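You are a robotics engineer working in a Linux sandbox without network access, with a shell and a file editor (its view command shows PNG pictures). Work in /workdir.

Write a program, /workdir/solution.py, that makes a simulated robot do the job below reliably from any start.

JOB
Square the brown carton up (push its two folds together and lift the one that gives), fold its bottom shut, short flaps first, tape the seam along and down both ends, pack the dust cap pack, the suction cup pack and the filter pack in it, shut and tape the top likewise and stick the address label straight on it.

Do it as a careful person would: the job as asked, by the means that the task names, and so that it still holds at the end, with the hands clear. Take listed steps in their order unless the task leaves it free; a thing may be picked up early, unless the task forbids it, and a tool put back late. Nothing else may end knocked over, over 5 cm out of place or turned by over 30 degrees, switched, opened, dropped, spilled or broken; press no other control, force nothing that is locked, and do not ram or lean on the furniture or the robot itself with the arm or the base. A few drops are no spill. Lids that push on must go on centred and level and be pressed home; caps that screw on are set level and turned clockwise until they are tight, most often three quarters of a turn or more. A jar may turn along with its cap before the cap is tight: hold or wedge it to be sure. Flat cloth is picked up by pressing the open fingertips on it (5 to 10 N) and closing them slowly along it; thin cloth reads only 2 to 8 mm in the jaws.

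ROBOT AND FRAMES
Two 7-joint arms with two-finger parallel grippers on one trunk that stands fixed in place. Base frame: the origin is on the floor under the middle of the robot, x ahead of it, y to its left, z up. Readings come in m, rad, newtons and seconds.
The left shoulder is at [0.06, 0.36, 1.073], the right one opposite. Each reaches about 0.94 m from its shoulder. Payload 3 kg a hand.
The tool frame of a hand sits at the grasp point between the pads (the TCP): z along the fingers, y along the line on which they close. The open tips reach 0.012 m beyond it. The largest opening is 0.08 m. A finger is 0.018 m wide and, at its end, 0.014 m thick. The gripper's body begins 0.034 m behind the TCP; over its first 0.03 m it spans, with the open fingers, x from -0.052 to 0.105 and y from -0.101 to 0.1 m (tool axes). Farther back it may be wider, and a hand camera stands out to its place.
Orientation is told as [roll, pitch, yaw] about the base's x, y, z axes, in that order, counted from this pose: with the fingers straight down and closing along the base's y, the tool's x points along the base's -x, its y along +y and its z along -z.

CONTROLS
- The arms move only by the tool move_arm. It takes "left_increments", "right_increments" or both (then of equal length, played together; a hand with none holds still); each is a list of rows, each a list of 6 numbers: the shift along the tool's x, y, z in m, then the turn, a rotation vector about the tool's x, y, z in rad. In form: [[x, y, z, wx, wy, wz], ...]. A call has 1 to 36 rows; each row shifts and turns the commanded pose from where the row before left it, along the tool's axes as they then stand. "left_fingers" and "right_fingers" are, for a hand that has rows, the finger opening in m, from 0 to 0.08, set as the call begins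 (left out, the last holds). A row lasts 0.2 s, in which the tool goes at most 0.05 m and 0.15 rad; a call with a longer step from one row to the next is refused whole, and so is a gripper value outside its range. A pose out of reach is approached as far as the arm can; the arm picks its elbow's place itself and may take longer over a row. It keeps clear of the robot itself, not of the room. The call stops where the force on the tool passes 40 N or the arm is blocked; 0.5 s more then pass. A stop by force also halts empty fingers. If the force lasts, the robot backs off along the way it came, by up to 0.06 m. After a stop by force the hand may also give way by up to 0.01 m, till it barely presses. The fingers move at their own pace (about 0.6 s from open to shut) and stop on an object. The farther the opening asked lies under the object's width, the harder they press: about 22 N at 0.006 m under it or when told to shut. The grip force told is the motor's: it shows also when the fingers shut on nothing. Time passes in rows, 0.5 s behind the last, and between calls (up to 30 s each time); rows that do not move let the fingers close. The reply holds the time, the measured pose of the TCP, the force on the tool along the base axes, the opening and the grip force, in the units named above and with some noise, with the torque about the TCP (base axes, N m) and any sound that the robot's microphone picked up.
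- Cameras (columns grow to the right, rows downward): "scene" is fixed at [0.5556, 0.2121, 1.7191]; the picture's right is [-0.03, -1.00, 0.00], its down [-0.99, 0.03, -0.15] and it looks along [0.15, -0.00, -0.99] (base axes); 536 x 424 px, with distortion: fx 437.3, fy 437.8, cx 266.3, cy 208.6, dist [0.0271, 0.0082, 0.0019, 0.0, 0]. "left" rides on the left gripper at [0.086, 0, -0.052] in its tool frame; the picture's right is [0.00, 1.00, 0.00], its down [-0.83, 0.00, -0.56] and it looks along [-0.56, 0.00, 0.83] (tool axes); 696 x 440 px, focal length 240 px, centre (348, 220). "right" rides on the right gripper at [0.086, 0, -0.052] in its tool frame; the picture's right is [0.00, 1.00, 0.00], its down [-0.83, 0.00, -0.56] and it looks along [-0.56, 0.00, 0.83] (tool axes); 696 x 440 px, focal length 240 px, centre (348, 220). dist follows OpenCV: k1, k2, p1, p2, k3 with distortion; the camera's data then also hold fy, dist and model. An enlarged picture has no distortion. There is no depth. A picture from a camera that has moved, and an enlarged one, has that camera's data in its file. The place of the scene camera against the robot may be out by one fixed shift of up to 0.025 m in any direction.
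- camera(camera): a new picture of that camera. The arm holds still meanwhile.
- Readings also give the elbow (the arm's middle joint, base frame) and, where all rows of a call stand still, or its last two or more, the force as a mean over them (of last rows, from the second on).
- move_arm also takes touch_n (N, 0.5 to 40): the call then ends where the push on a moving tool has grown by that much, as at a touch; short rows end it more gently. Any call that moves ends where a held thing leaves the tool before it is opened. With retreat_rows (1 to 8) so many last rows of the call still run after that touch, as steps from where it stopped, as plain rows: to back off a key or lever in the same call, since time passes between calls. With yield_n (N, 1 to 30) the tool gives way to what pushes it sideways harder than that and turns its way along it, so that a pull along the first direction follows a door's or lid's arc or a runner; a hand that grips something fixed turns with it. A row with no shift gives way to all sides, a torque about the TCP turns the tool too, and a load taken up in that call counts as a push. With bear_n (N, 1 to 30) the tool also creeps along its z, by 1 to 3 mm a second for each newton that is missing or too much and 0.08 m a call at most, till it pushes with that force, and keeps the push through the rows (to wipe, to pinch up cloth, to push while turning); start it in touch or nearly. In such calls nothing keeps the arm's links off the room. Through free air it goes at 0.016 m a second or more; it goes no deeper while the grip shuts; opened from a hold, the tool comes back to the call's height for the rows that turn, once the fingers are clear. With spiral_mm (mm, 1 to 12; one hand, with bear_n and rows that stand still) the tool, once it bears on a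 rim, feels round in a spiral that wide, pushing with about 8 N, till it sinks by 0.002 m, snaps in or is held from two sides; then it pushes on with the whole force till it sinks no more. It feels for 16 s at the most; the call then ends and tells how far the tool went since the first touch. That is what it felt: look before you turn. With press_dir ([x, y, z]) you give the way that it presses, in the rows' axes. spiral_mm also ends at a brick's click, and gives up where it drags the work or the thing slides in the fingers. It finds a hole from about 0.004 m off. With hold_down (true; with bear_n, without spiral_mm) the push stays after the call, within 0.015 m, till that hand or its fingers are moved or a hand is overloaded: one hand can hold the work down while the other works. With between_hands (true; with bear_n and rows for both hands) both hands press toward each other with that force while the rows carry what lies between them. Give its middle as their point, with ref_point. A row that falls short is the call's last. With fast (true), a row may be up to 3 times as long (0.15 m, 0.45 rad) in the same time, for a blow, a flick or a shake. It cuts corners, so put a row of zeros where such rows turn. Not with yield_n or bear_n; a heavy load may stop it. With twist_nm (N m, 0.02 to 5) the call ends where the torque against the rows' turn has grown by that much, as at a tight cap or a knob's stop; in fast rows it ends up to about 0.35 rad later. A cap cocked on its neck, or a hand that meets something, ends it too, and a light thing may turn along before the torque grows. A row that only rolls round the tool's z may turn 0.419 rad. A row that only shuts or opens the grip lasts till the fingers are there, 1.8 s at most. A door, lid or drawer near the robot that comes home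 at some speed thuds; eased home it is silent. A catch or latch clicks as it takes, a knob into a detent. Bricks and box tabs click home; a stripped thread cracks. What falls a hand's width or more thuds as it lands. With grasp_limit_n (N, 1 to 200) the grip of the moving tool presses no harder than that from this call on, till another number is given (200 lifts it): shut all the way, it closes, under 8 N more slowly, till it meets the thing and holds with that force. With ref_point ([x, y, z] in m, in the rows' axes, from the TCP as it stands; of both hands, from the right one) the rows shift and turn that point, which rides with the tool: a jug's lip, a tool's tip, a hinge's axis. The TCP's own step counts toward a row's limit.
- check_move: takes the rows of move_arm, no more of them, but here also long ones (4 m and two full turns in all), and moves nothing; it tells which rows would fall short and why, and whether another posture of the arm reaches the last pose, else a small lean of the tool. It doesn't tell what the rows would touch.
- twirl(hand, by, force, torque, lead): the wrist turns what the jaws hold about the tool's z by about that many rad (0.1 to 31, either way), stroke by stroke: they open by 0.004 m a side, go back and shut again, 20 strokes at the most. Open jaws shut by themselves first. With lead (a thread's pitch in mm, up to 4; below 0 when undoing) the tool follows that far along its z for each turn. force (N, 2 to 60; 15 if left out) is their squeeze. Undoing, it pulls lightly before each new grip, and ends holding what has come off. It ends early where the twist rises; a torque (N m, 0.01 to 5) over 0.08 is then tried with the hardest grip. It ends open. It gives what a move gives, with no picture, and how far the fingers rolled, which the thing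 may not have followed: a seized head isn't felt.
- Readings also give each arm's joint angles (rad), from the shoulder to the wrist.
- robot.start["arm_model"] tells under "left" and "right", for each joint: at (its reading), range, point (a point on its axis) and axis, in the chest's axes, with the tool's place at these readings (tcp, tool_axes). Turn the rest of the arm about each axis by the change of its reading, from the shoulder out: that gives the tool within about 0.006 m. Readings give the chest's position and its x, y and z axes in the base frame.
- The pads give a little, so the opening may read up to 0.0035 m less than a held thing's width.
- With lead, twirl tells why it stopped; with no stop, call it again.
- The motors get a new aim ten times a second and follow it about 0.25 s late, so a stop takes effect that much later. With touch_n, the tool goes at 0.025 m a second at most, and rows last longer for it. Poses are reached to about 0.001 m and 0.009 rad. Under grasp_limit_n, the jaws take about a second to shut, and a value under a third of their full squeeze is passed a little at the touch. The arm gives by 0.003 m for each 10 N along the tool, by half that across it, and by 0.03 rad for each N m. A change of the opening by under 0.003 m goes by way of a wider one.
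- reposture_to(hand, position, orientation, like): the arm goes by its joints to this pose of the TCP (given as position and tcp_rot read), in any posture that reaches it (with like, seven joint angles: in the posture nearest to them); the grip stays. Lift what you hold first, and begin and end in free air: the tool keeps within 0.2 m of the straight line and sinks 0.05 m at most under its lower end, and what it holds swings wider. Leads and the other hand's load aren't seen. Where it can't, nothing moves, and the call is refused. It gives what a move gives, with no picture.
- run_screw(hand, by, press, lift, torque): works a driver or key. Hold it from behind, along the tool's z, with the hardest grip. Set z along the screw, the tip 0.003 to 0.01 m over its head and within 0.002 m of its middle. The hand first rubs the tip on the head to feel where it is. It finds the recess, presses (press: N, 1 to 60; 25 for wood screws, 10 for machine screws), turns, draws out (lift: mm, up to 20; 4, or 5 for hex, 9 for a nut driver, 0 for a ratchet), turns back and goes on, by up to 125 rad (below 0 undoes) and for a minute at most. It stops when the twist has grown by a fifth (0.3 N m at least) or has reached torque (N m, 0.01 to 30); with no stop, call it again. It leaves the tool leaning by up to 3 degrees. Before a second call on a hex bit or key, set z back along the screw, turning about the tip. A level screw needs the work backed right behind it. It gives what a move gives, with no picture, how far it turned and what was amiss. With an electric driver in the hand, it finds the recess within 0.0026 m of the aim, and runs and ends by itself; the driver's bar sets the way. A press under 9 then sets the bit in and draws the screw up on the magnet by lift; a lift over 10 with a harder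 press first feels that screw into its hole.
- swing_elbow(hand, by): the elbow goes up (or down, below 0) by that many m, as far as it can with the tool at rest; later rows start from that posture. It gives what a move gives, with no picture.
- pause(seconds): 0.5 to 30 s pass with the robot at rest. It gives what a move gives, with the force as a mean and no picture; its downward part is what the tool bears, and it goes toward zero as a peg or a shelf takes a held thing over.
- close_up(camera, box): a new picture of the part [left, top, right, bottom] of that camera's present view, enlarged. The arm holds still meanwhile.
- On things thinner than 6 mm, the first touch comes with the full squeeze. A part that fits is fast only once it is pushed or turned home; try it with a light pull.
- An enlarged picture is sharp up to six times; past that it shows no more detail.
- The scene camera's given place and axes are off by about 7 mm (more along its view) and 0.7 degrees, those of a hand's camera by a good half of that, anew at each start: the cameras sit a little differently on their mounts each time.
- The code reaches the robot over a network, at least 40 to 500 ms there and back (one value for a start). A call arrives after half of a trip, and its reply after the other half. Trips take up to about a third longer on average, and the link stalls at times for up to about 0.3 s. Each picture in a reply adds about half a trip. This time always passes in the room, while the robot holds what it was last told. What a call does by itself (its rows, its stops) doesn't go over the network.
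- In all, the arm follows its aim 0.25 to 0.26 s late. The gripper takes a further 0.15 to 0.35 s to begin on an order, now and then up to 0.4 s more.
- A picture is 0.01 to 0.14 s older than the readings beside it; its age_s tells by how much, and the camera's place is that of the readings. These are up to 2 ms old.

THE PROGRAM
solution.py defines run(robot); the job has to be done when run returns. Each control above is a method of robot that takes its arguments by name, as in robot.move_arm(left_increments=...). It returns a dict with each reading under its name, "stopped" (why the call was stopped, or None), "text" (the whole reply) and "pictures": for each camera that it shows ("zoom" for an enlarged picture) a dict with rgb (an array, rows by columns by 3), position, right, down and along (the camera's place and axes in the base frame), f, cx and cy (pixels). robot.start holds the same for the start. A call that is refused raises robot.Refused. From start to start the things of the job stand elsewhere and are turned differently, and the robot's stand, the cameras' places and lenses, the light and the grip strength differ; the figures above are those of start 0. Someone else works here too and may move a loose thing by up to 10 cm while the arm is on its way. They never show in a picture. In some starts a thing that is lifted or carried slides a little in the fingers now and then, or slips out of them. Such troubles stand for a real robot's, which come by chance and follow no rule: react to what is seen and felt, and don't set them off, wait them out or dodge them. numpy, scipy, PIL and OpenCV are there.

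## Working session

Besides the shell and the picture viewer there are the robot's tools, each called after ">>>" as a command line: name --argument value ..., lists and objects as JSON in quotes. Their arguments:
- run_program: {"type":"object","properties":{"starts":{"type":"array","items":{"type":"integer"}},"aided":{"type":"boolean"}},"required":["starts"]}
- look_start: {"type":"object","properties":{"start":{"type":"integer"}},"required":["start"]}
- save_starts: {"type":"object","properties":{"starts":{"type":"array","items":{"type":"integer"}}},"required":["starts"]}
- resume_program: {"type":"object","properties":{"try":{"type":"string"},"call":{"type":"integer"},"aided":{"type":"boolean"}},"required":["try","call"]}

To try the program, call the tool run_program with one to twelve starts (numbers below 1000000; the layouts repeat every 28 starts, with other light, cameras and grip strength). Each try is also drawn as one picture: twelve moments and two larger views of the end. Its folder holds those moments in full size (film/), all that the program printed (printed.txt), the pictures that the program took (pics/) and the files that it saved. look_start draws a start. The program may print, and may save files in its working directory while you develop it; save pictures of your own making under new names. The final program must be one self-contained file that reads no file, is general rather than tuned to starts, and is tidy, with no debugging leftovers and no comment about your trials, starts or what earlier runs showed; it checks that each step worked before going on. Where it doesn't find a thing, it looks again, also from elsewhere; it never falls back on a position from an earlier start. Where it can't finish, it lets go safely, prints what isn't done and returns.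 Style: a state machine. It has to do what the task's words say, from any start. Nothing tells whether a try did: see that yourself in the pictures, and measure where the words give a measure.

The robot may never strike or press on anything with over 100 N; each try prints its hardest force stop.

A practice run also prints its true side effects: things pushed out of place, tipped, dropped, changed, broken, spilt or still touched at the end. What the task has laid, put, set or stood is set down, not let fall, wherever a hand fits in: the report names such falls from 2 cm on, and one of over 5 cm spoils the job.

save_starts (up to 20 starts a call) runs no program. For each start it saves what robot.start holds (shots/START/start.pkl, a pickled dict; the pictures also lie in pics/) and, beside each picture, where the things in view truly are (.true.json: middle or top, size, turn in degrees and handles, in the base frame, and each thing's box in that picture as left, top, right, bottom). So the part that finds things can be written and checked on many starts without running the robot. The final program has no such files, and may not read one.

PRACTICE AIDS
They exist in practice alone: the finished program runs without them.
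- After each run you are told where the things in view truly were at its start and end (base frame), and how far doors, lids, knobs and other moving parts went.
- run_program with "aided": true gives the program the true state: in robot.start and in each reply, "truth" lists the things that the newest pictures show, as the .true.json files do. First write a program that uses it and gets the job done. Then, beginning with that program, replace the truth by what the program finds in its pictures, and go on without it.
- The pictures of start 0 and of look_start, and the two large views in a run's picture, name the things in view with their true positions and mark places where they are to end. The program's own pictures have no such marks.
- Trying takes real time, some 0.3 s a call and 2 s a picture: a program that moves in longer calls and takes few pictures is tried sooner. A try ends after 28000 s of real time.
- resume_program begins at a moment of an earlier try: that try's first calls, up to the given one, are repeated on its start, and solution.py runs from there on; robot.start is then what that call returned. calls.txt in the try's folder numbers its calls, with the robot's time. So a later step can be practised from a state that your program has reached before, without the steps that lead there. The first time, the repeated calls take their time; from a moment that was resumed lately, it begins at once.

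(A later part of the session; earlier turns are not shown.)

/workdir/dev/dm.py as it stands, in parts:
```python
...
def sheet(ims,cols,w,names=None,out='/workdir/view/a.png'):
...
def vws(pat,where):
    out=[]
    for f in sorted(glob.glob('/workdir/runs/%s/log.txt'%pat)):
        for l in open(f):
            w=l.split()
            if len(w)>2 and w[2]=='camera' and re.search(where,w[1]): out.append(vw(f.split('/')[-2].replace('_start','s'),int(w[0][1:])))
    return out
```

View /workdir/view/a.png

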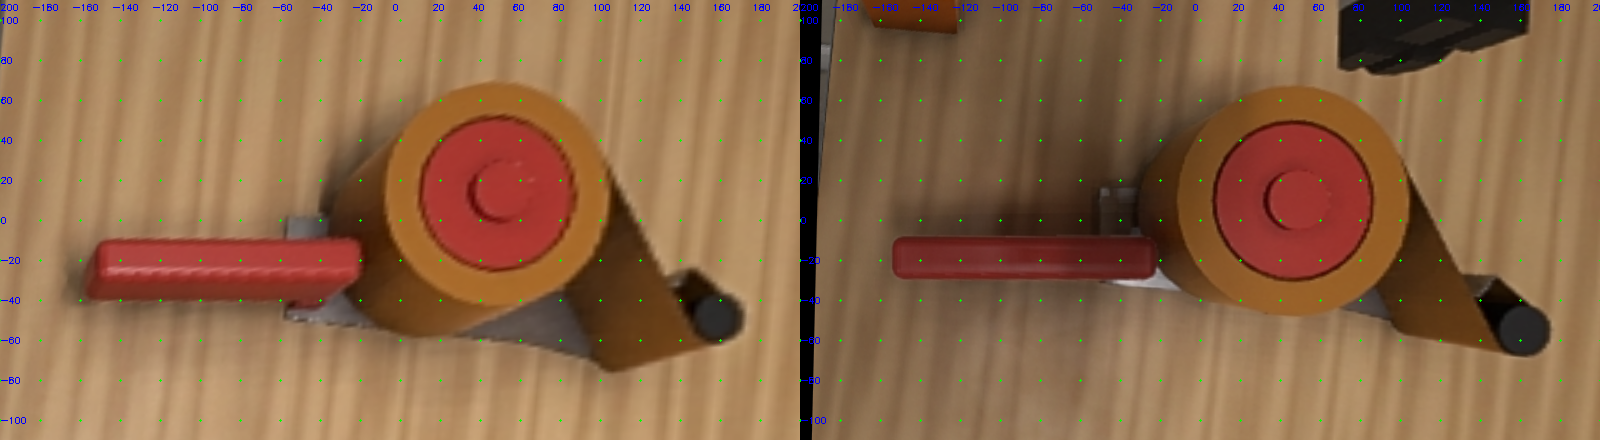

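```bash
cd /workdir; cat > /tmp/a.py <<'E'
import sys; sys.path.insert(0,'/workdir/dev')
from dm import *
vs=[v for v in vws('080_start[356]','missing_tape$')]
sheet([v.rgb[90:340,170:530] for v in vs],4,400,[v.name for v in vs])
E
python3 /tmp/a.py; grep "lay_tape\|handle_in" runs/080_start6/log.txt | sed 's/{.*//; s/tape>lay_tape>roll/roll/; s/lay_tape>round_edge>roll/edge/; s/tape>lay_tape//; s/bear_=/b/; s/heard: //; s/rip, //g; s/g5[0-9.]*//; s/g49.[0-9]//' | head -28 | cut -c1-120; grep -A4 "== .* tape" runs/080_start[056]/log.txt | grep FIT
```

```text
FIT #157 handle_in [-3.8  0.  -1.2] -10.9  true [-4.3 -1.8 -2.4] -11.3
#158  L(-151 5 2) F(0.1 0.1 0.6) g21.8 T0.13 R(32 -12 64) F(-1.2 -0.6 13.7) 
#159  L(-130 1 1) F(-0.3 -1.2 0.9) g21.8 T0.16 R(32 -12 64) F(0.2 -0.8 12.9) 
#160 roll b6 L(-128 3 -2) F(-4.9 0.3 0.8) g21.8 T0.66 R(32 -12 64) F(0.5 -0.7 12.8) 
#161 roll b6 L(-126 2 47) F(-5.0 0.2 -0.1) g22.1 T0.77 R(32 -12 64) F(0.4 -0.5 12.2)  rip 
#162 edge b5 L(-121 3 60) F(-2.6 -0.2 1.7) g22.1 T0.21 R(32 -12 64) F(1.7 -0.9 12.9)  rip
#163 edge b5 L(-109 3 65) F(-0.4 0.2 3.3) g22.0 T-0.36 R(32 -12 64) F(1.0 -0.9 12.5) 
#164 edge b5 L(-98 3 65) F(0.1 -0.2 7.0) g22.1 T-0.57 R(32 -12 64) F(0.4 -0.3 12.6) 
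#165 roll b8 L(-85 2 66) F(-0.6 -0.3 10.0) g22.1 T-0.49 R(32 -12 64) F(0.6 -0.2 12.3)  rip
#166  L(-85 2 66) F(-1.4 0.2 8.6) g22.1 T-0.33 R(32 -12 80) F(-0.5 -0.5 -0.1) 
#167  L(-85 2 66) F(0.2 -1.0 7.0) g22.1 T-0.34 R(30 -77 80) F(-0.9 -0.0 -0.2) 
#168  L(-84 2 66) F(0.4 -0.9 9.6) g22.1 T-0.49 R(31 -77 65) F(-1.7 0.5 9.0)  
#169  b14 L(-84 2 66) F(-0.3 -0.6 8.9) g22.1 T-0.46 R(31 -78 64) F(-1.7 0.4 13.4) 
#170 roll b7 L(-31 3 66) F(-0.9 -0.5 9.9) g21.8 T-0.05 R(31 -78 64) F(-1.8 -0.3 14.6)  rip 
#171 roll b7 L(40 4 66) F(-0.2 0.4 10.2) g21.8 T0.17 R(31 -78 64) F(-0.8 0.0 14.4)  rip
#172 roll b7 L(109 3 66) F(-0.7 -0.4 9.0) g21.8 T0.58 R(32 -78 64) F(-0.3 0.2 13.6)  rip
#173 edge b5 L(123 4 62) F(2.0 -0.3 2.8) g21.8 T-0.32 R(32 -78 64) F(-1.9 -0.7 13.8) 
#174 edge b5 L(127 3 57) F(4.0 0.1 4.3) g21.8 T-0.08 R(32 -78 64) F(-1.3 -0.9 14.7) 
#175 edge b5 L(130 4 42) F(6.3 -0.3 0.8) g22.1 T-0.82 R(31 -78 64) F(-2.6 -0.2 14.8)  rip 
#176 roll b6 L(129 3 21) F(6.3 0.2 -0.8) g22.1 T-0.85 R(31 -78 64) F(-3.1 -0.3 14.2)  rip
#177 roll b6 L(129 2 -3) F(5.3 -0.5 0.7) g22.1 T-0.76 R(31 -78 64) F(-2.7 0.5 15.0)  rip
#178 roll b4 L(127 3 0) F(1.7 -0.2 0.2) g22.1 T-0.64 R(31 -78 64) F(-2.5 0.3 14.6) 
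#179 roll b4 L(127 2 -1) F(1.9 -0.1 0.6) g22.1 T-0.70 R(31 -78 64) F(-2.1 -0.0 14.6)  snap
#180  L(149 2 -1) F(0.8 -0.4 0.2) g22.1 T-0.25 R(31 -78 64) F(-2.3 -0.3 15.0) 
#181  L(47 224 132) F(0.4 0.0 -0.6) g22.1 T-0.09 R(31 -78 64) F(-1.4 -0.8 14.0) 
#182  L(48 224 132) F(0.5 -1.3 0.6) g21.9 T-0.09 R(30 -77 75) F(0.0 1.6 0.1)  
#183  L(48 224 132) F(0.5 -0.4 -0.8) g21.9 T-0.06 R(-53 -125 193) F(1.2 1.0 -0.8) 
FIT #186 handle_in [-4.2  0.  -2. ] -11.2  true [-5.  -1.2 -2. ] -11.6
runs/080_start0/log.txt-FIT #154 carton_in  1 [0.627 0.2  ] 32.4 [0.26] cpu 1.0 guess [2. 9. 0.] shut 0.174 skew 2.5 err [-1.   1.2  0.3]
runs/080_start5/log.txt-FIT #172 carton_in  1 [0.679 0.159] 31.5 [0.34] cpu 0.9 guess [3. 9. 0.] shut 0.174 skew 2.3 err [-1.8  0.8  0.4]
runs/080_start5/log.txt-FIT #397 carton_in  1 [0.67  0.162] 32.0 [0.38] cpu 1.6 guess [-7.  7.  2.] shut 0.101 skew -1.6 err [-4.9  3.7 -1.7]
runs/080_start6/log.txt-FIT #147 carton_in  1 [0.632 0.208] 31.5 [0.35] cpu 1.9 guess [ 8. 17. -1.] shut 0.174 skew 3.1 err [-2.2  1.8 -0. ]
runs/080_start6/log.txt-FIT #391 carton_in  1 [0.612 0.206] 31.9 [0.42] cpu 0.7 guess [-9. 10.  0.] shut 0.101 skew -2.5 err [-3.6  7.6 -2.9]
```

View /workdir/view/a.png

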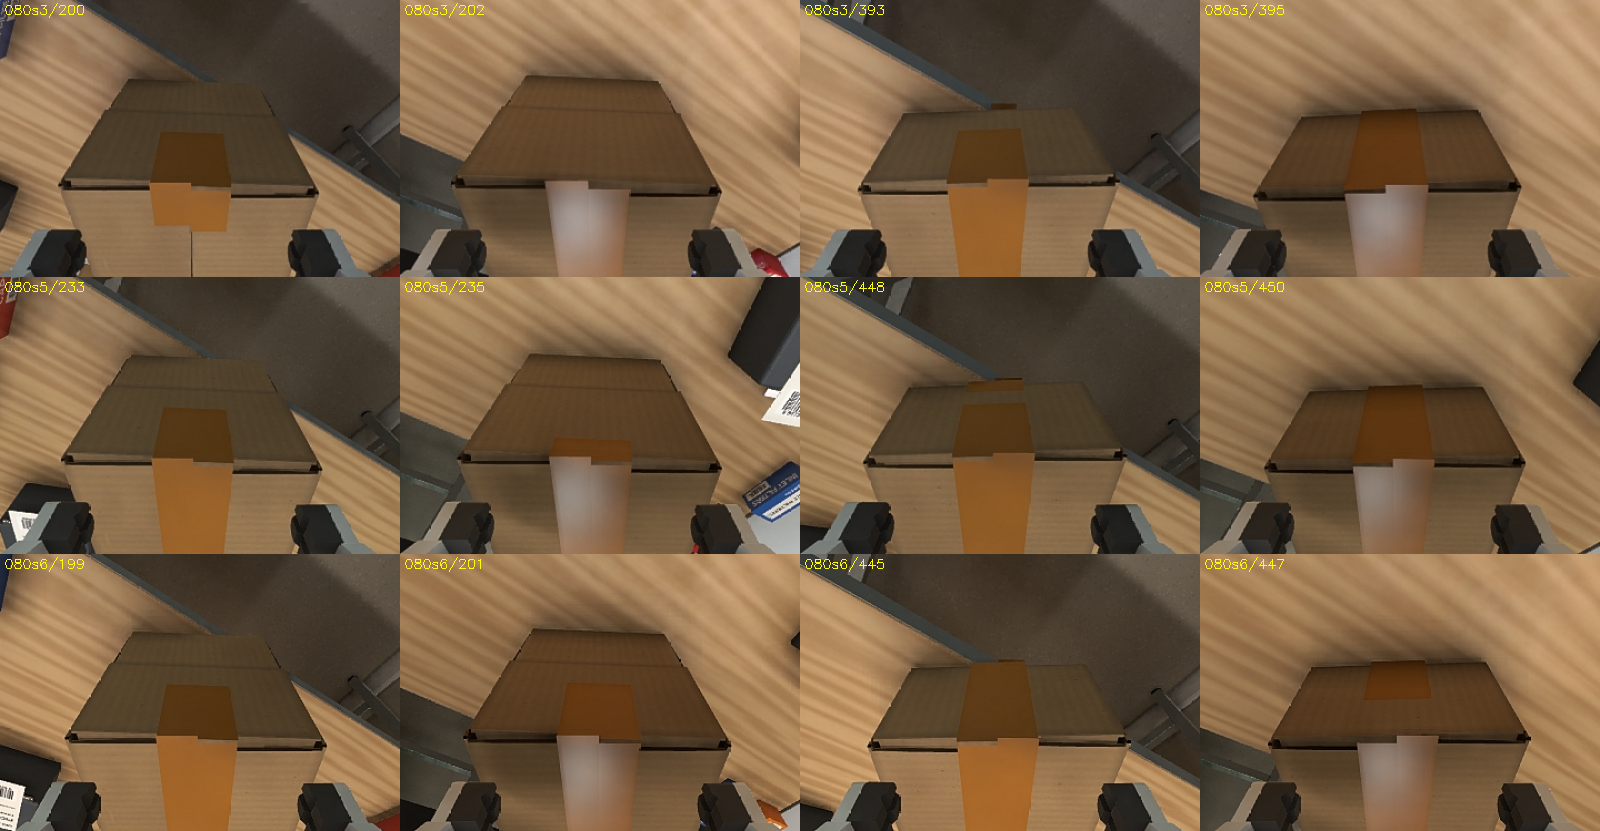

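```bash
cd /workdir; grep -h "REACH" runs/080_start*/log.txt | sed 's/L(.*REACH/REACH/; s/R(.*REACH/REACH/' | cut -c1-200; sed -n 199p runs/080_start5/calls.txt | cut -c1-300; cat dev/kin.py; cat dev/k5.py; ls runs/080_start5 | grep -v pkl; ls runs/080_start5/film
```

```text
#142 shut>cover_short_flaps bear_=10 REACH (row 7: the arm would meet the robot's body; short by 0.0 m and 0.0 rad) {bbf=32 lbf=91 lw=88 rbf=91}
#199 tape>lay_tape>roll bear_=8 REACH (row 8: the arm would meet the robot's body; short by 0.001 m and 0.0 rad)
#315 pack>hover>travel REACH (row 18: joint 1 at its end (1 is at the shoulder); short by 0.012 m and 0.052 rad)
#305 track>look_at>travel REACH (row 20: the arm would meet the other arm; short by 0.013 m and 0.035 rad)
199 526.8 s move_arm
import numpy as np, pickle
from lib import *
def rodr(a, t):
    c, s = math.cos(t), math.sin(t); x, y, z = a; C = 1 - c
    return np.array([[c+x*x*C, x*y*C-z*s, x*z*C+y*s],[y*x*C+z*s, c+y*y*C, y*z*C-x*s],[z*x*C-y*s, z*y*C+x*s, c+z*z*C]])
class Kin:
    def __init__(s, start, h):
        m = start['arm_model'][h]; s.at = np.array(m['at']); s.lo, s.hi = np.array(m['range']).T
        o = np.array(start['chest position']); s.pts = np.array(m['point']) + o
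        s.ax = np.array([unit(a) for a in m['axis']]); s.tcp = np.array(m['tcp']) + o
        U, _, V = np.linalg.svd(np.array(m['tool_axes']).T); s.R = U @ V
    def fk(s, q):
        R = np.eye(3); t = np.zeros(3); P = []; Ax = []
        for i in range(7):
            p = R @ s.pts[i] + t; a = R @ s.ax[i]; P.append(p); Ax.append(a)
            Q = rodr(a, q[i] - s.at[i]); R = Q @ R; t = Q @ (t - p) + p
        return R @ s.tcp + t, R @ s.R, np.array(P), np.array(Ax)
    def ik(s, p, R, q, n=80, center=0.0):
        q = np.array(q, float)
        for it in range(n):
            p0, R1, P, Ax = s.fk(q)
            e = np.r_[p - p0, 0.3 * cv2.Rodrigues(R @ R1.T)[0].ravel()]
            if np.linalg.norm(e) < 3e-4 and (not center or it > n // 2): break
            J = np.vstack([np.cross(Ax, p0 - P).T, 0.3 * Ax.T])
            free = np.ones(7)
            for _ in range(2):
                Jf = J * free; Ji = Jf.T @ np.linalg.inv(Jf @ Jf.T + 1e-4 * np.eye(6)); dq = Ji @ e
                if center and it < n // 2:
                    g = -center * ((2 * q - s.lo - s.hi) / (s.hi - s.lo)) ** 5; dq += (np.eye(7) - Ji @ Jf) @ (g * free)
                hit = ((q + dq < s.lo) & (q <= s.lo + 1e-6)) | ((q + dq > s.hi) & (q >= s.hi - 1e-6))
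                if not hit.any(): break
                free[hit] = 0
            dq *= min(1, 0.3 / max(1e-9, abs(dq).max()))
            q = np.clip(q + dq, s.lo, s.hi)
        return q, np.linalg.norm(e)
    def margin(s, q): return min((q - s.lo).min(), (s.hi - q).min())
    def solve(s, p, R, tries=25, seed=0):
        rng = np.random.default_rng(seed); out = []
        for k in range(tries):
            q0 = s.at.copy() if k == 0 else np.clip(s.at + rng.normal(size=7) * [.6, .5, .7, .5, 1.2, .7, 1.5], s.lo, s.hi)
            q, e = s.ik(np.array(p, float), R, q0, center=0.5)
            if e < 1e-3:
                P = s.fk(q)[2]
                if P[3, 2] > 0.9: out.append((s.margin(q), q, P[3], P[4]))
        return sorted(out, key=lambda o: -o[0])
def arms():
    st = pickle.load(open('/workdir/shots/0/start.pkl', 'rb'))
    return {h: Kin(st, h) for h in ('left', 'right')}
if __name__ == '__main__':
    K = arms()
    for h in K: print(K[h].fk(K[h].at)[:2])
    st = pickle.load(open('/workdir/shots/2/start.pkl', 'rb'))
    for h in K: print(K[h].fk(np.array(st[h + '_joint angles']))[:2], st[h + '_position'])
    for p, R in [([0.65,0.33,1.05],frame([1,0,-0.1],x=[0,0,1])), ([0.72,0.33,1.05],rot(Y,-35)@R0), ([0.72,0.66,0.88],down(0)), ([0.75,0.55,0.87],down(60))]:
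        print(K['left'].solve(p, R)[:1])
from dry import *
import io, contextlib
ims=[]
for k in map(int,sys.argv[1:]):
    with contextlib.redirect_stdout(io.StringIO()) as o: r,j=dry(k,False)
    S=600; im=np.full((330,420,3),255,np.uint8); px=lambda p:(int((0.48-p[1])*S),int((1.03-p[0])*S))
    def draw(b,col): cv2.polylines(im,[np.array([px(b.at(u*b.size[0]/2,v*b.size[1]/2)) for u,v in((1,1),(1,-1),(-1,-1),(-1,1))])],True,col,1)
    for b in j.obstacles()[-3:]: draw(b,(0,0,0))
    for (n,b),col in zip(j.packs.items(),((0,0,255),(0,140,255),(255,0,0))):
        if n not in j.packed:
            draw(b,col)
    cv2.line(im,px((j.table.near,.5)),px((j.table.near,j.table.right)),(99,99,99)); cv2.line(im,px((1,j.table.right)),px((j.table.near,j.table.right)),(99,99,99)); cv2.putText(im,str(k),(5,15),0,.6,0); ims.append(im)
while len(ims)%3: ims.append(ims[0]*0+255)
cv2.imwrite('/workdir/view/a.png',np.vstack([np.hstack(ims[i:i+3]) for i in range(0,len(ims),3)]))
calls.txt
film
film.png
log.txt
pics
printed.txt
solution.py
00_0s.png
01_48s.png
02_94s.png
03_141s.png
04_203s.png
05_304s.png
06_427s.png
07_594s.png
08_823s.png
09_963s.png
10_1125s.png
11_1302s.png
```

```bash
cd /workdir; f(){ sed -n "/^#$2 /,/^#$3 /p" runs/080_start$1/log.txt | cut -c1-${4:-190}; echo; }; echo S23; grep FIT runs/080_start23/log.txt | head -20 | cut -c1-150; f 23 54 58; echo S8; f 8 143 149;  grep FIT runs/080_start8/log.txt | sed -n '/#13[0-9]/p;/#14/p' | cut -c1-150; echo S5; f 5 17 21 260; f 5 312 319;  echo S6; f 6 279 292 230; f 6 303 307
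```

```text
S23
FIT mount_error [ 0.005  0.001 -0.001  0.153]
FIT mount_error [ 0.005  0.002 -0.007  0.631]
FIT #10 flat_in  2 [0.659 0.231] -93.9 [0.29] cpu 5.5 guess [-18. -63.  -4.] err [ 0.3 -1.3  0.1]
FIT #10 gun_in  1 [0.745 0.645] -19.4 [0.55] cpu 2.2 guess [ -2.   2. -19.] err [ 3.6 -1.6 -1.4]
FIT #10 label_in  1 [0.814 0.027] -15.4 [0.43] cpu 0.5 guess [ 68. -17. -15.] err [-3.7 -2.9 -0.4]
FIT #13 pack_in dust cap pack 3 [ 0.653 -0.076] 80.9 [0.48 0.43] cpu 0.9 err [-2.1 -2.4 -1.1]
FIT #13 pack_in suction cup pack 3 [ 0.863 -0.119] 78.0 [0.32 0.24] cpu 1.1 err [-1.4 -3.4 -1. ]
FIT #13 pack_in filter pack 3 [ 0.784 -0.119] -98.1 [0.46 0.42] cpu 1.0 err [-0.8 -4.4  0.9]
FIT #16 flat_in  1 [0.662 0.232] -93.8 [0.3] cpu 0.8 guess [3. 1. 0.] err [ 3.2 -0.3  0.2]
FIT #23 flat_in  1 [0.627 0.281] -88.2 [0.3] cpu 1.0 guess [ 0. -9.  2.] err [ 1.9 -1.7 -0.2]
FIT #26 flat_in  1 [0.627 0.281] -88.2 [0.29] cpu 1.0 guess [ 1. -0. -0.] err [ 2.6 -1.9 -0.2]
FIT #29 pack_in dust cap pack 1 [ 0.656 -0.074] 82.1 [0.42 0.45] cpu 0.4 err [0.7 0.4 0.1]
FIT #40 flat_in  1 [0.627 0.281] -88.0 [0.29] cpu 0.9 guess [-1.  0.  0.] err [ 1.9 -1.5 -0. ]
FIT #63 carton_in  2 [0.683 0.069] -11.3 [0.13] cpu 2.1 guess [  53. -117.  -13.] wall 0.2275 skew 3.2 err [  56.5 -207.2   76.1]
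FIT #66 carton_in  2 [0.633 0.149] 4.9 [0.15] cpu 9.1 guess [  3. -37.   3.] wall 0.2275 skew -7.4 err [   6.6 -127.3  -87.7]
FIT #69 carton_in  2 [0.678 0.025] -11.8 [0.15] cpu 3.0 guess [  45. -123.  -17.] wall 0.2275 skew -1.1 err [  52.  -250.7   75.6]
FIT #72 carton_in  2 [0.627 0.151] 1.5 [0.17] cpu 6.7 guess [-6.  3. -3.] wall 0.2275 skew -5.6 err [   1.  -124.6   88.9]
FIT #75 carton_in  2 [0.678 0.027] -12.4 [0.14] cpu 3.0 guess [  51. -125.  -14.] wall 0.2275 skew 6.4 err [  51.7 -249.5   75. ]
FIT #78 carton_in  2 [0.627 0.152] 1.8 [0.17] cpu 7.8 guess [-0.  0.  0.] wall 0.2275 skew -5.8 err [   0.8 -124.5   89.2]
FIT #81 carton_in  2 [0.676 0.026] -12.1 [0.14] cpu 2.2 guess [  49. -125.  -14.] wall 0.2275 skew -0.6 err [  50.  -249.8   75.3]
#54 square_carton>push_open L(622 392 862) F(1.2 11.1 3.5) g80.1 R(638 72 758) F(0.6 -13.5 2.5) g40.3 {lw=26}
#55 square_carton>push_open L(623 383 885) F(0.5 8.1 4.3) g80.1 R(638 74 759) F(0.7 -11.8 3.0) g40.2 {lw=32}
#56 square_carton>push_open L(624 365 911) F(-0.7 8.8 5.8) g80.1 R(637 74 758) F(0.4 -10.9 3.4) g40.2 {lw=40}
#57 square_carton>push_open L(623 352 928) F(-0.3 1.6 0.9) g80.0 R(638 75 760) F(-0.8 -2.1 3.6) g40.2 STOP stopped in row 4 (right hand): the force on the tool passed its limit  {lw=44}
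TROUBLE #57 square_carton stopped in row 4 (right hand): the force on the tool passed its limit at 40 N (the readings are from after the stop); the commanded pose is now the measured one
square_carton: stopped in row 4 (right hand): the force on the tool passed its limit at 40 N (the readings are from after the stop); the commanded pose is now the measured one
== #57 recover t=131 real=149
== #57 let_go t=131 real=149
#58 recover>let_go L(623 356 961) F(0.0 0.4 -0.3) g79.4 {lw=5}

S8
#143 shut>cover_short_flaps L(0 57 61) F(0.8 -0.5 1.7) g80.0 {lbf=90 lw=88 rbf=89}
#144 shut>cover_short_flaps R(47 -91 134) F(-0.3 1.2 -0.2) g2.5 {lbf=89 lw=88 rbf=89}
#145 shut>cover_short_flaps bear_=10 R(47 -91 128) F(-0.1 0.3 6.3) g2.5
#146 shut>cover_short_flaps bear_=10 R(48 -76 115) F(-0.4 -2.6 3.6) g2.4 {bbf=8 ftf=2 lbf=90 lw=87 rbf=89}
#147 shut>cover_short_flaps bear_=10 R(46 -71 103) F(-0.8 -1.1 1.1) g2.3 STOP stopped in row 6 (left hand): the arm was blocked (hand on something o {bbf=5 ftf=3 lbf=89 lw=87 rbf=89}
TROUBLE #147 shut stopped in row 6 (left hand): the arm was blocked (hand on something outside); the commanded pose is now the measured one
shut: stopped in row 6 (left hand): the arm was blocked (hand on something outside); the commanded pose is now the measured one
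== #147 recover t=393 real=434
== #147 let_go t=393 real=434
#148 recover>let_go L(0 55 95) F(-0.7 -0.0 0.4) g80.1 {bbf=3 ftf=2 lbf=80 lw=88 rbf=72}
#149 recover>let_go R(37 -80 134) F(-0.6 -1.1 -0.3) g14.1 {ftf=2 lbf=80 lw=88 rbf=68}

FIT #135 carton_in  2 [0.676 0.152] 32.0 [0.29] cpu 2.7 guess [-0.  3.  0.] open 0.247 skew 3.2 err [ 0.7  0.8 -0.4]
S5
#17 improve>move_pack>lift L(693 39 823) F(-0.4 0.6 0.1) g69.9
#18 improve>move_pack>lift touch=8 L(695 39 778) F(-0.4 -0.1 -0.4) g69.9
#19 move_pack>lift>grip L(695 39 778) F(-0.1 -0.0 0.2) g50.4
#20 improve>move_pack>lift L(695 39 848) F(0.0 -0.5 -0.3) g0.0 STOP stopped in row 5 (left hand): the held thing left the tool; the comman
TROUBLE #20 align_carton stopped in row 5 (left hand): the held thing left the tool; the commanded pose is now the measured one
align_carton: stopped in row 5 (left hand): the held thing left the tool; the commanded pose is now the measured one
== #20 recover t=41 real=64
== #20 let_go t=41 real=64
#21 recover>let_go L(694 39 883) F(-0.2 -0.7 -0.2) g12.2

#312 find_carton>track>look_at camera
#313 find_carton>track>look_at camera
FIT #313 carton_in  2 [0.677 0.154] 31.3 [0.37] cpu 1.4 guess [ 2.  3. -1.] left flap out 0.174 skew -1.8 err [ 0.4 -2.1  0.4]
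#314 hover>withdraw>travel R(-483 -356 309) F(0.5 -0.9 -0.6) g80.0
#315 pack>hover>travel L(267 534 271) F(-0.5 -0.5 -0.1) g79.9 REACH (row 18: joint 1 at its end (1 is at the shoulder); short by 0.012 m and 0.052 rad)
TROUBLE #315 pack a pose was out of reach
pack: a pose was out of reach
== #315 recover t=843 real=1122
== #315 let_go t=843 real=1122
#316 let_go>withdraw>travel L(76 428 309) F(0.1 -0.8 0.3) g79.9 R(-482 -355 309) F(-0.2 -0.5 0.3) g80.0
== #316 pack t=847 real=1125
#317 track>look_at>travel L(1 119 282) F(0.2 0.1 -0.6) g79.9 R(-39 -123 285) F(0.9 -1.2 0.3) g80.0
#318 find_carton>track>look_at camera
#319 find_carton>track>look_at camera

S6
#279 pack>hover>find_pack camera
FIT #279 pack_in dust cap pack 1 [ 0.679 -0.013] -90.7 [0.45 0.41] cpu 0.4 err [ 1.   1.6 -0.7]
#280 pack>lift L(-54 -197 34) F(0.8 0.1 0.4) g69.7
#281 pack>lift touch=8 L(-57 -194 -11) F(0.8 0.5 -0.1) g69.7
#282 pack>lift>grip L(-57 -194 -11) F(0.0 -0.1 0.2) g50.9
#283 pack>lift L(-58 -196 57) F(-0.5 -0.4 0.1) g0.0 STOP stopped in row 5 (left hand): the held thing left the tool; the comman
TROUBLE #283 pack stopped in row 5 (left hand): the held thing left the tool; the commanded pose is now the measured one
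pack: stopped in row 5 (left hand): the held thing left the tool; the commanded pose is now the measured one
== #283 recover t=716 real=961
== #283 let_go t=716 real=961
#284 recover>let_go L(-58 -196 92) F(-0.4 0.3 -0.4) g12.2
#285 let_go>withdraw>travel L(108 359 309) F(-1.1 -0.2 0.4) g12.2 R(-464 -412 310) F(0.2 0.3 -0.7) g79.6
#286 find_lost_pack>packs_in_carton>travel L(0 122 278) F(-0.8 -0.1 0.2) g80.1
#287 recover>find_lost_pack>packs_in_carton camera
#288 search>overview>travel L(129 241 290) F(1.1 0.7 0.4) g80.1 R(-108 -130 286) F(-0.3 0.8 0.7) g79.6
#289 search_pack>search>overview camera
#290 search_pack>search>overview camera
FIT #290 pack_in dust cap pack 2 [ 0.68  -0.001] -85.5 [0.25 0.27] cpu 1.2 err [1.2 1.2 6.5]
== #290 pack t=730 real=975
#291 track>look_at>travel L(1 123 284) F(0.2 1.4 -0.3) g80.1 R(-18 -121 288) F(-0.2 0.4 0.1) g79.6
#292 find_carton>track>look_at camera

#303 move_pack>set_down>grip L(272 507 -12) F(0.3 -0.1 -0.1) g67.0
#304 improve>move_pack>set_down L(272 507 38) F(0.4 -0.0 -0.3) g67.0
== #304 pack t=769 real=1017
#305 track>look_at>travel L(9 128 282) F(-0.8 0.1 0.7) g79.9 R(-22 -120 286) F(-1.2 -0.6 0.7) g79.6 REACH (row 20: the arm would meet the other arm; short by 0.013 m and 0.035 rad)
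TROUBLE #305 pack a pose was out of reach
pack: a pose was out of reach
== #305 recover t=775 real=1022
== #305 let_go t=775 real=1022
#306 let_go>withdraw>travel L(109 363 309) F(0.0 0.9 -0.1) g79.9 R(-465 -411 311) F(-0.5 0.2 0.1) g79.6
== #306 pack t=778 real=1024
#307 track>look_at>travel L(-2 120 282) F(0.8 -0.1 0.3) g79.9 R(-20 -121 282) F(-0.1 0.1 0.7) g79.6
```

```bash
cd /workdir; cat src/d0_packs.py
```

```text
# ---------------------------------------------------------------- handling the packs

def pose_cost(hand, pose, opening, obstacles):
    """Zero for a pose with room and reach to spare; None if the hand cannot take it."""
    reach = min(reach_left(hand, pose), reach_left(hand, (pose[0] + 0.05 * Z, pose[1])))
    if reach < 0.005:
        return None
    points = hand_points(pose, opening)
    room = min([points[:, 2].min() - TABLE] + [block.distance(points) for block in obstacles])
    return None if room < 0.005 else 150 * max(0, 0.013 - room) + 30 * max(0, 0.02 - reach)


def ranked(choices, cost_of):
    """The choices whose cost is not None, cheapest first."""
    rated = [(cost_of(choice), choice) for choice in choices]
    return [choice for cost, choice in sorted((r for r in rated if r[0] is not None), key=lambda r: r[0])]


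class Grasp:
    """A grasp of a pack across its width, from above: pitched about the closing line, rolled about the pack's length."""

    def __init__(self, hand, flip, pitch=0, roll=0, slide=0.0):
        self.hand, self.flip, self.pitch, self.roll, self.slide = hand, flip, pitch, roll, slide
        self.effort = abs(pitch) / 30 + abs(roll) / 15 + abs(slide) / 0.04

    def opening(self, pack):
        return min(0.08, pack.size[1] + 0.018 + 0.0005 * abs(self.roll))

    def holding(self, pack):
        """The tool's pose once the pack, at this place, lies true between the pads."""
        yaw, depth = pack.yaw + self.flip, 0.002 + 0.0003 * abs(self.roll) + 0.0001 * abs(self.pitch)
        p = pack.at(up=pack.size[2] / 2 - depth) - self.slide * heading(yaw)
        return p, rot(heading(yaw + 90), self.pitch) @ down(yaw)

    def aimed(self, pack):
        p, R = self.holding(pack)
        return p, rot(pack.along, self.roll) @ R

    def cost(self, pack, obstacles, setting_down=False):
        cost = pose_cost(self.hand, self.holding(pack) if setting_down else self.aimed(pack), self.opening(pack), obstacles)
        return None if cost is None else cost + self.effort


PLAIN_GRASPS = [Grasp(hand, flip) for hand in HANDS for flip in (0, 180)]
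ALL_GRASPS = [Grasp(hand, flip, pitch, roll, slide) for hand in HANDS for flip in (0, 180)
              for pitch in (0, -12, 12, -24, 24) for roll in (0, -10, 10) for slide in (0, -0.02, 0.02)]

# Where each pack goes in the carton: the grasp's slide, the hand's place along the carton, and its roll toward the far end.
PLACES = {'dust cap pack': (0.015, 0.043, 36), 'suction cup pack': (0.0, -0.002, 0), 'filter pack': (0.0, -0.002, 0)}


def shapes(name):
    """The pack's size when it lies flat, on its side and on its end."""
    length, width, height = PACKS[name]
    return (length, width, height), (length, height, width), (width, height, length)


class Packing(Sticking):

    def __init__(self, robot):
        super().__init__(robot)
        self.packs, self.packed, self.carried = {}, {}, None
        self.flat = self.carton = self.gun = self.label = None

    def spot_pack(self, name, views, area, sizes):
        """The pack in these views and how clearly it shows; the gun and the standing carton have like colours."""
        views = [view.near(view.open > 0, 0) for view in views]
        for view in views:
            for block in [self.gun] + ([self.carton.hull] if self.carton else []):
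                view.hide(corners(block))
        pack, contrast, density = pack_in(views, name, area, sizes)
        return pack, min(contrast, 2 * density)

    def search_pack(self, name, sizes, seen=()):
        area = (self.table.near - 0.02, self.table.right - 0.05, self.table.near + 0.42, self.table.left)
        return self.search(name, lambda views: self.spot_pack(name, views, area, sizes), 0.17, seen=seen)

    def find_pack(self, name, hand):
        before = self.packs[name]
        area = np.r_[before.middle[:2] - 0.13, before.middle[:2] + 0.13].clip(self.table.right - 0.05)
        pack, clearness = self.spot_pack(name, [self.view(hand)], area, [before.size])
        if clearness < 0.27:
            pack = self.search_pack(name, shapes(name))
        return Block(pack.middle, wrap(pack.yaw, before.yaw, 180), pack.size)

    def fixtures(self):
        return [Block(self.label.at(0.026), self.label.yaw, FEEDER), self.gun]

    def obstacles(self, but=None):
        others = [pack for name, pack in self.packs.items() if name != but]
        return others + self.fixtures() + [self.carton.hull if self.carton else self.flat]

    def in_the_way(self, pack):
        """Whether the pack lies where the carton and the hands will work, or out of reach behind that."""
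        zones = [Block(self.spot + vec(0.02, 0.16, 0), 0, (0.3, 0.77, 0.04)), Block(self.spot + vec(0.3, 0.26, 0), 0, (0.3, 0.6, 0.04))]
        return min(zone.gap_to(pack) for zone in zones) < 0.003

    def free(self, pack, obstacles, room):
        outline = pack.outline()
        return (outline[:, 0].min() > self.table.near - 0.003 and self.table.right - 0.003 < outline[:, 1].min()
                and outline[:, 1].max() < self.table.left and min(block.gap_to(pack) for block in obstacles) > room)

    def packing_grasp(self, name, pack):
        grasps = [Grasp('left', flip, slide=PLACES[name][0]) for flip in (0, 180)]
        return next(iter(ranked(grasps, lambda grasp: grasp.cost(pack, self.obstacles(name)))), None)

    def plan_move(self, name, parking):
        """A grasp of the pack and a place to set it down: out of the way if parking, else fit for the packing grasp."""
        pack, obstacles = self.packs[name], self.obstacles(name)
        grasps = ranked(ALL_GRASPS, lambda grasp: grasp.cost(pack, obstacles))[:20]

        def slot_cost(slot):
            if not self.free(slot, obstacles, 0.025) or parking and self.in_the_way(slot):
                return None
            grasp = self.packing_grasp(name, slot)
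            if grasp is None:
                return 3 + slot.middle[0] if parking else None
            return grasp.cost(slot, obstacles) + slot.middle[0] + 0.5 * np.linalg.norm(slot.middle - self.spot)

        rows = np.r_[self.table.right + np.arange(0.025, 0.2, 0.015), self.spot[1] + np.arange(0.58, 0.75, 0.04)]
        slots = ranked([Block((x, y), yaw, pack.size) for x in self.table.near + np.arange(0.05, 0.32, 0.02) for y in rows
                        for yaw in (0, 90, 180, 270)] if grasps else [], slot_cost)
        options = []
        for grasp in grasps:
            for slot in slots:
                cost = grasp.cost(slot, obstacles, True)
                if cost is not None and cost < grasp.effort + 0.3:
                    options.append((grasp.cost(pack, obstacles) + slot_cost(slot), grasp, slot))
                    break
        return min(options, key=lambda option: option[0])[1:] if options else None

    def plan_slide(self, name):
        """A fingertip pose on the pack, and a short slide after which the pack is easy to grasp."""
        pack, obstacles = self.packs[name], self.obstacles(name)

        def fingertip(hand, yaw, lean):
            return hand, placed(pack.at(up=pack.size[2] / 2 + 0.0002 * abs(lean)), TIP, rot(heading(yaw + 90), lean) @ down(yaw))

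        def touch_cost(touch, shift=0 * Z):
            hand, (p, R) = touch
            cost = pose_cost(hand, (p + shift, R), 0.01, obstacles)
            return None if cost is None else cost + 1 + R[2, 2]

        touches = ranked([fingertip(hand, yaw, lean) for hand in HANDS for yaw in range(0, 360, 20) for lean in range(-40, 41, 10)],
                         touch_cost)
        room = min(0.005, min(block.gap_to(pack) for block in obstacles) - 0.001)
        for length in (0.03, 0.05, 0.08, 0.11, 0.15):
            for angle in sorted(range(0, 360, 15), key=cos):
                shift = length * heading(angle)
                way = [Block(pack.middle + share * shift, pack.yaw, pack.size) for share in sweep(0, 1, 0.01 / length)]
                if all(self.free(place, obstacles, room) for place in way) and any(
                        (grasp.cost(way[-1], obstacles) or 0) < 0.1 and grasp.cost(way[-1], obstacles) is not None for grasp in PLAIN_GRASPS):
                    for touch in touches:
                        if None not in (touch_cost(touch, shift / 2), touch_cost(touch, shift)):
                            return *touch, shift
        return None

    def hover(self, name, hand, pose):
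        """Looks at the pack from above the pose; tells whether it still lies where it was seen before."""
        before = self.packs[name]
        self.withdraw(*[other for other in HANDS if other != hand])
        self.travel({hand: (pose[0] + 0.14 * Z, pose[1])}, fingers=0.08)
        self.packs[name] = self.find_pack(name, hand)
        pack = self.packs[name]
        return apart(pack, before) < 0.008 and abs(pack.yaw - before.yaw) < 8 and (pack.size == before.size).all()

    def lift(self, name, grasp):
        pack, hand = self.packs[name], grasp.hand
        p, R = grasp.aimed(pack)
        self.go(hand, (p + 0.045 * Z, R), fingers=grasp.opening(pack))
        self.carried = name, grasp
        require(not self.go(hand, (p, R), step=0.005, touch_n=8), 'something is in the way of the fingers')
        self.grip(hand, 0.0, 6)
        self.shift(hand, 0.07 * Z, step=0.015)
        require(self.holds_pack(), f'the {name} is not in the hand')

    def holds_pack(self):
        name, grasp = self.carried
        return abs(self.gap(grasp.hand) - self.packs[name].size[1]) < 0.008 and self.reply[grasp.hand + '_grip_force'] > 8

    def set_down(self, place):
        (name, grasp), height = self.carried, ABOVE_ALL if self.carton else TABLE + 0.17
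        hand, (p, R) = grasp.hand, grasp.holding(place)
        self.go(hand, within_reach(hand, level(self.pose(hand)[0], height), self.pose(hand)[1]),
                within_reach(hand, level(p, height), R), (p + 0.05 * Z, R), (p + 0.02 * Z, R))
        self.go(hand, (p - 0.008 * Z, R), step=0.002, touch_n=3)
        require(self.holds_pack(), f'the {name} is not in the hand')
        self.grip(hand, min(0.08, self.gap(hand) + 0.016), 4)
        self.packs[name], self.carried = place, None
        self.shift(hand, 0.05 * Z, step=0.02)

    def move_pack(self, name, parking):
        """Sets the pack down in a better place; tells whether there was a way to try."""
        plan = self.plan_move(name, parking)
        if plan and self.hover(name, plan[0].hand, plan[0].aimed(self.packs[name])):
            self.lift(name, plan[0])
            self.set_down(plan[1])
        return bool(plan)

    def slide_pack(self, name):
        """Draws the pack out of a tight place with a fingertip; tells whether there was a way to try."""
        plan, before = self.plan_slide(name), self.packs[name]
        if plan and self.hover(name, *plan[:2]):
            hand, (p, R), shift = plan
            pack = self.packs[name]
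            self.go(hand, (p + pack.middle - before.middle + 0.015 * Z, R), fingers=0.01)
            self.shift(hand, -0.025 * Z, step=0.002, touch_n=2)
            self.shift(hand, 0 * Z, hold=3, bear_n=5, press=-Z)
            self.shift(hand, shift, step=0.006, bear_n=5, press=-Z)
            self.shift(hand, 0.04 * Z, step=0.01)
            self.packs[name] = Block(pack.middle + shift, pack.yaw, pack.size)
        return bool(plan)

    def improve(self, names, parking):
        """One step toward a better place for one of these packs; failing that, a neighbour makes way.

        Tells whether there was a step to try."""
        neighbours = [other for other in self.packs if other not in names
                      and any(self.packs[other].gap_to(self.packs[name]) < 0.08 for name in names)]
        return any(any(self.move_pack(name, parking) for name in group) or any(map(self.slide_pack, group))
                   for group in (names, neighbours))
```

```bash
cd /workdir; for k in 3 5 6; do sed -n '/== .*take_label_off/,$p' runs/080_start$k/log.txt | grep -v "find_carton\|look_at\|carton_in" | sed 's/{.*//; s/stick_label>//; s/take_label_off>//' | cut -c1-130 | head -$([ $k = 3 ] && echo 40 || echo 26); done; cat > /tmp/a.py <<'E'
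import sys; sys.path.insert(0,'/workdir/dev')
from dm import *
vs=vws('080_start[356]','label_hold$')
sheet([v.rgb for v in vs],2,696,[v.name for v in vs])
for v in vs[::2]:
    t=v.d['truth']['address label']; p,R=v.d['poses']['right']; print(v.name,(R.T@(vec(*t['centre'])-p)*1000).round(1),{k:t[k] for k in t if k not in('name','box','centre')})
E
python3 /tmp/a.py
```

```text
== #395 take_label_off t=1204 real=1671
#399 withdraw>travel L(105 366 306) F(-0.4 0.1 0.1) g79.8
#400 track>look>travel R(-22 -275 102) F(0.1 -0.1 0.9) g55.9
#401 find_label>track>look camera
FIT #401 label_in  1 [ 0.833 -0.05 ] -0.1 [0.46] cpu 0.4 guess [ 2. -1.  0.] err [ 0.3 -1.3 -0.1]
#402 take_label R(-17 -276 41) F(-0.4 -0.2 -0.4) g55.9
#403 take_label R(18 -295 43) F(0.6 0.2 1.0) g55.9
#404 take_label>grip R(17 -295 42) F(-0.4 0.1 0.3) g0.4
#405 take_label R(-8 -282 50) F(0.3 0.7 0.0) g0.4
#406 take_label R(-60 -249 125) F(0.1 -0.6 -0.3) g0.4
== #406 stick_label t=1237 real=1706
#407 label_hold>travel R(-70 -29 172) F(-0.2 0.5 0.2) g0.4
#408 label_hold>travel L(71 -27 255) F(-0.7 -0.2 0.6) g79.8
#409 label_hold camera
#410 label_hold camera
#411 label_hold L(72 75 254) F(-0.1 -0.5 0.5) g79.8
#412 lay_label>travel L(37 99 89) F(0.2 0.1 -0.2) g1.5
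#413 lay_label R(-35 -29 152) F(-0.5 0.5 1.0) g0.4
#414 lay_label R(-42 -27 87) F(0.3 -0.5 0.3) g0.4
#415 lay_label>press L(35 -24 73) F(-2.0 0.4 8.3) g1.5
#416 lay_label>press bear_=8 L(34 -24 73) F(-0.9 0.9 8.1) g1.5
#417 lay_label>grip L(34 -24 73) F(-1.2 0.6 8.2) g1.5 R(-43 -27 86) F(0.1 0.5 -0.3) g12.3
#418 lay_label L(34 -24 73) F(-1.0 0.5 8.6) g1.5 R(-59 -27 105) F(-0.1 -0.3 0.7) g12.3
#419 lay_label L(34 -24 73) F(-1.0 -0.7 7.6) g1.5 R(-158 -127 152) F(0.1 0.1 -0.9) g12.3
#420 lay_label L(33 -23 85) F(0.9 -0.6 -0.5) g1.5
#421 lay_label>press L(2 -22 74) F(0.6 -1.4 9.4) g1.5
#422 lay_label>press bear_=8 L(1 -22 74) F(-0.6 -1.2 8.3) g1.5
#423 lay_label L(1 -21 85) F(0.3 -0.2 -0.1) g1.5
#424 lay_label>press L(-37 -21 73) F(-2.2 -0.1 10.4) g1.5
#425 lay_label>press bear_=8 L(-37 -21 73) F(-1.8 0.7 8.4) g1.5
#426 lay_label L(-37 -20 91) F(-0.2 0.0 0.2) g1.5
== #429 finish t=1292 real=1794
#430 finish>withdraw>travel L(111 361 309) F(0.1 -0.1 0.0) g80.0 R(-466 -404 312) F(0.7 -0.1 0.7) g79.9
calls 430 real 1803 ##.##.#############
== #450 take_label_off t=1217 real=1701
#454 withdraw>travel L(80 419 310) F(-0.7 0.2 0.5) g80.0
#455 track>look>travel R(46 -201 104) F(0.2 -0.6 0.8) g55.7
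#456 find_label>track>look camera
FIT #456 label_in  1 [0.899 0.045] 20.8 [0.54] cpu 0.5 guess [2. 1. 1.] err [ 0.9 -0.9 -0.2]
#457 take_label R(50 -203 42) F(-0.1 -0.6 -0.3) g55.7
#458 take_label R(91 -209 44) F(1.1 -0.2 -0.4) g55.7
#459 take_label>grip R(91 -209 44) F(-0.3 -0.0 0.1) g0.6
#460 take_label R(59 -205 45) F(-1.9 -0.1 0.6) g0.6
#461 take_label R(0 -193 127) F(-0.7 -0.3 0.0) g0.6
== #461 stick_label t=1247 real=1737
#462 label_hold>travel R(-73 -28 172) F(0.2 -0.0 0.6) g0.6
#463 label_hold>travel L(70 -28 249) F(0.7 -0.4 0.3) g80.0
#464 label_hold camera
#465 label_hold camera
#466 label_hold L(70 72 250) F(0.6 -0.5 0.5) g80.0
#467 lay_label>travel L(36 99 90) F(-0.4 0.0 1.6) g1.8
#468 lay_label R(-36 -27 151) F(0.2 0.2 0.4) g0.6
#469 lay_label R(-41 -28 86) F(-0.3 -0.7 -0.3) g0.6
#470 lay_label>press L(35 -22 73) F(-2.1 0.2 9.5) g1.8
#471 lay_label>press bear_=8 L(35 -22 73) F(-0.9 -1.4 8.0) g1.8
#472 lay_label>grip L(35 -22 73) F(-0.9 -1.5 8.0) g1.8 R(-41 -28 87) F(0.1 0.3 -0.1) g12.5
#473 lay_label L(35 -22 73) F(-0.1 0.1 8.2) g1.8 R(-56 -28 107) F(0.3 0.3 0.4) g12.5
#474 lay_label L(35 -22 73) F(-0.5 -1.9 8.8) g1.8 R(-155 -129 156) F(-0.5 0.4 0.1) g12.5
#475 lay_label L(35 -20 84) F(0.8 -1.3 -0.5) g1.8
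#476 lay_label>press L(1 -22 73) F(-1.3 -0.5 9.1) g1.8
== #447 take_label_off t=1146 real=1574
#451 withdraw>travel L(110 353 306) F(0.6 -1.1 0.1) g79.8
#452 track>look>travel R(43 -251 105) F(-0.8 -0.5 0.8) g55.8
#453 find_label>track>look camera
FIT #453 label_in  1 [0.862 0.021] 5.9 [0.52] cpu 0.5 guess [-2. -1.  0.] err [-0.9  1.1 -0.1]
#454 take_label R(40 -251 40) F(0.4 0.2 -0.6) g55.8
#455 take_label R(77 -272 43) F(1.0 -0.1 0.0) g55.8
#456 take_label>grip R(77 -272 43) F(-0.4 0.1 0.0) g0.4
#457 take_label R(51 -256 47) F(1.3 1.0 -0.5) g0.4
#458 take_label R(-3 -230 130) F(0.4 -0.8 0.2) g0.4
== #458 stick_label t=1174 real=1613
#459 label_hold>travel R(-71 -26 172) F(-1.3 0.4 0.1) g0.4
#460 label_hold>travel L(74 -31 251) F(-0.5 -0.2 0.1) g79.8
#461 label_hold camera
#462 label_hold camera
#463 label_hold L(72 69 251) F(0.3 -0.2 -1.3) g79.8
#464 lay_label>travel L(37 99 91) F(0.5 0.2 0.7) g2.2
#465 lay_label R(-36 -29 152) F(-0.1 -0.2 0.9) g0.4
#466 lay_label R(-42 -31 86) F(-0.5 -1.1 -0.3) g0.4
#467 lay_label>press L(36 -23 73) F(-2.9 0.1 9.5) g2.2
#468 lay_label>press bear_=8 L(36 -23 73) F(-0.9 -2.0 8.5) g2.2
#469 lay_label>grip L(36 -23 73) F(-0.8 -1.7 8.4) g2.2 R(-41 -30 87) F(-0.1 -0.1 0.2) g12.5
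#470 lay_label L(36 -23 73) F(-0.6 -2.5 7.2) g2.2 R(-58 -28 107) F(-1.1 -0.7 0.1) g12.5
#471 lay_label L(36 -23 73) F(0.3 -1.0 6.8) g2.2 R(-155 -130 154) F(0.1 -0.3 -0.5) g12.5
#472 lay_label L(35 -22 84) F(0.1 -0.2 0.0) g2.2
#473 lay_label>press L(1 -23 73) F(-2.0 -0.2 9.3) g2.2
080s3/409 [ 0.4  9.5 51.1] {'size': [0.076, 0.114, 0.0], 'yaw': -59.0, 'tilt': 43, 'foot_top_z': [0.892, 0.965]}
080s5/464 [-0.6 10.1 46.1] {'size': [0.076, 0.114, 0.0], 'yaw': -59.0, 'tilt': 43, 'foot_top_z': [0.894, 0.968]}
080s6/461 [-1.9 10.5 46. ] {'size': [0.076, 0.114, 0.0], 'yaw': -59.0, 'tilt': 43, 'foot_top_z': [0.894, 0.967]}
```

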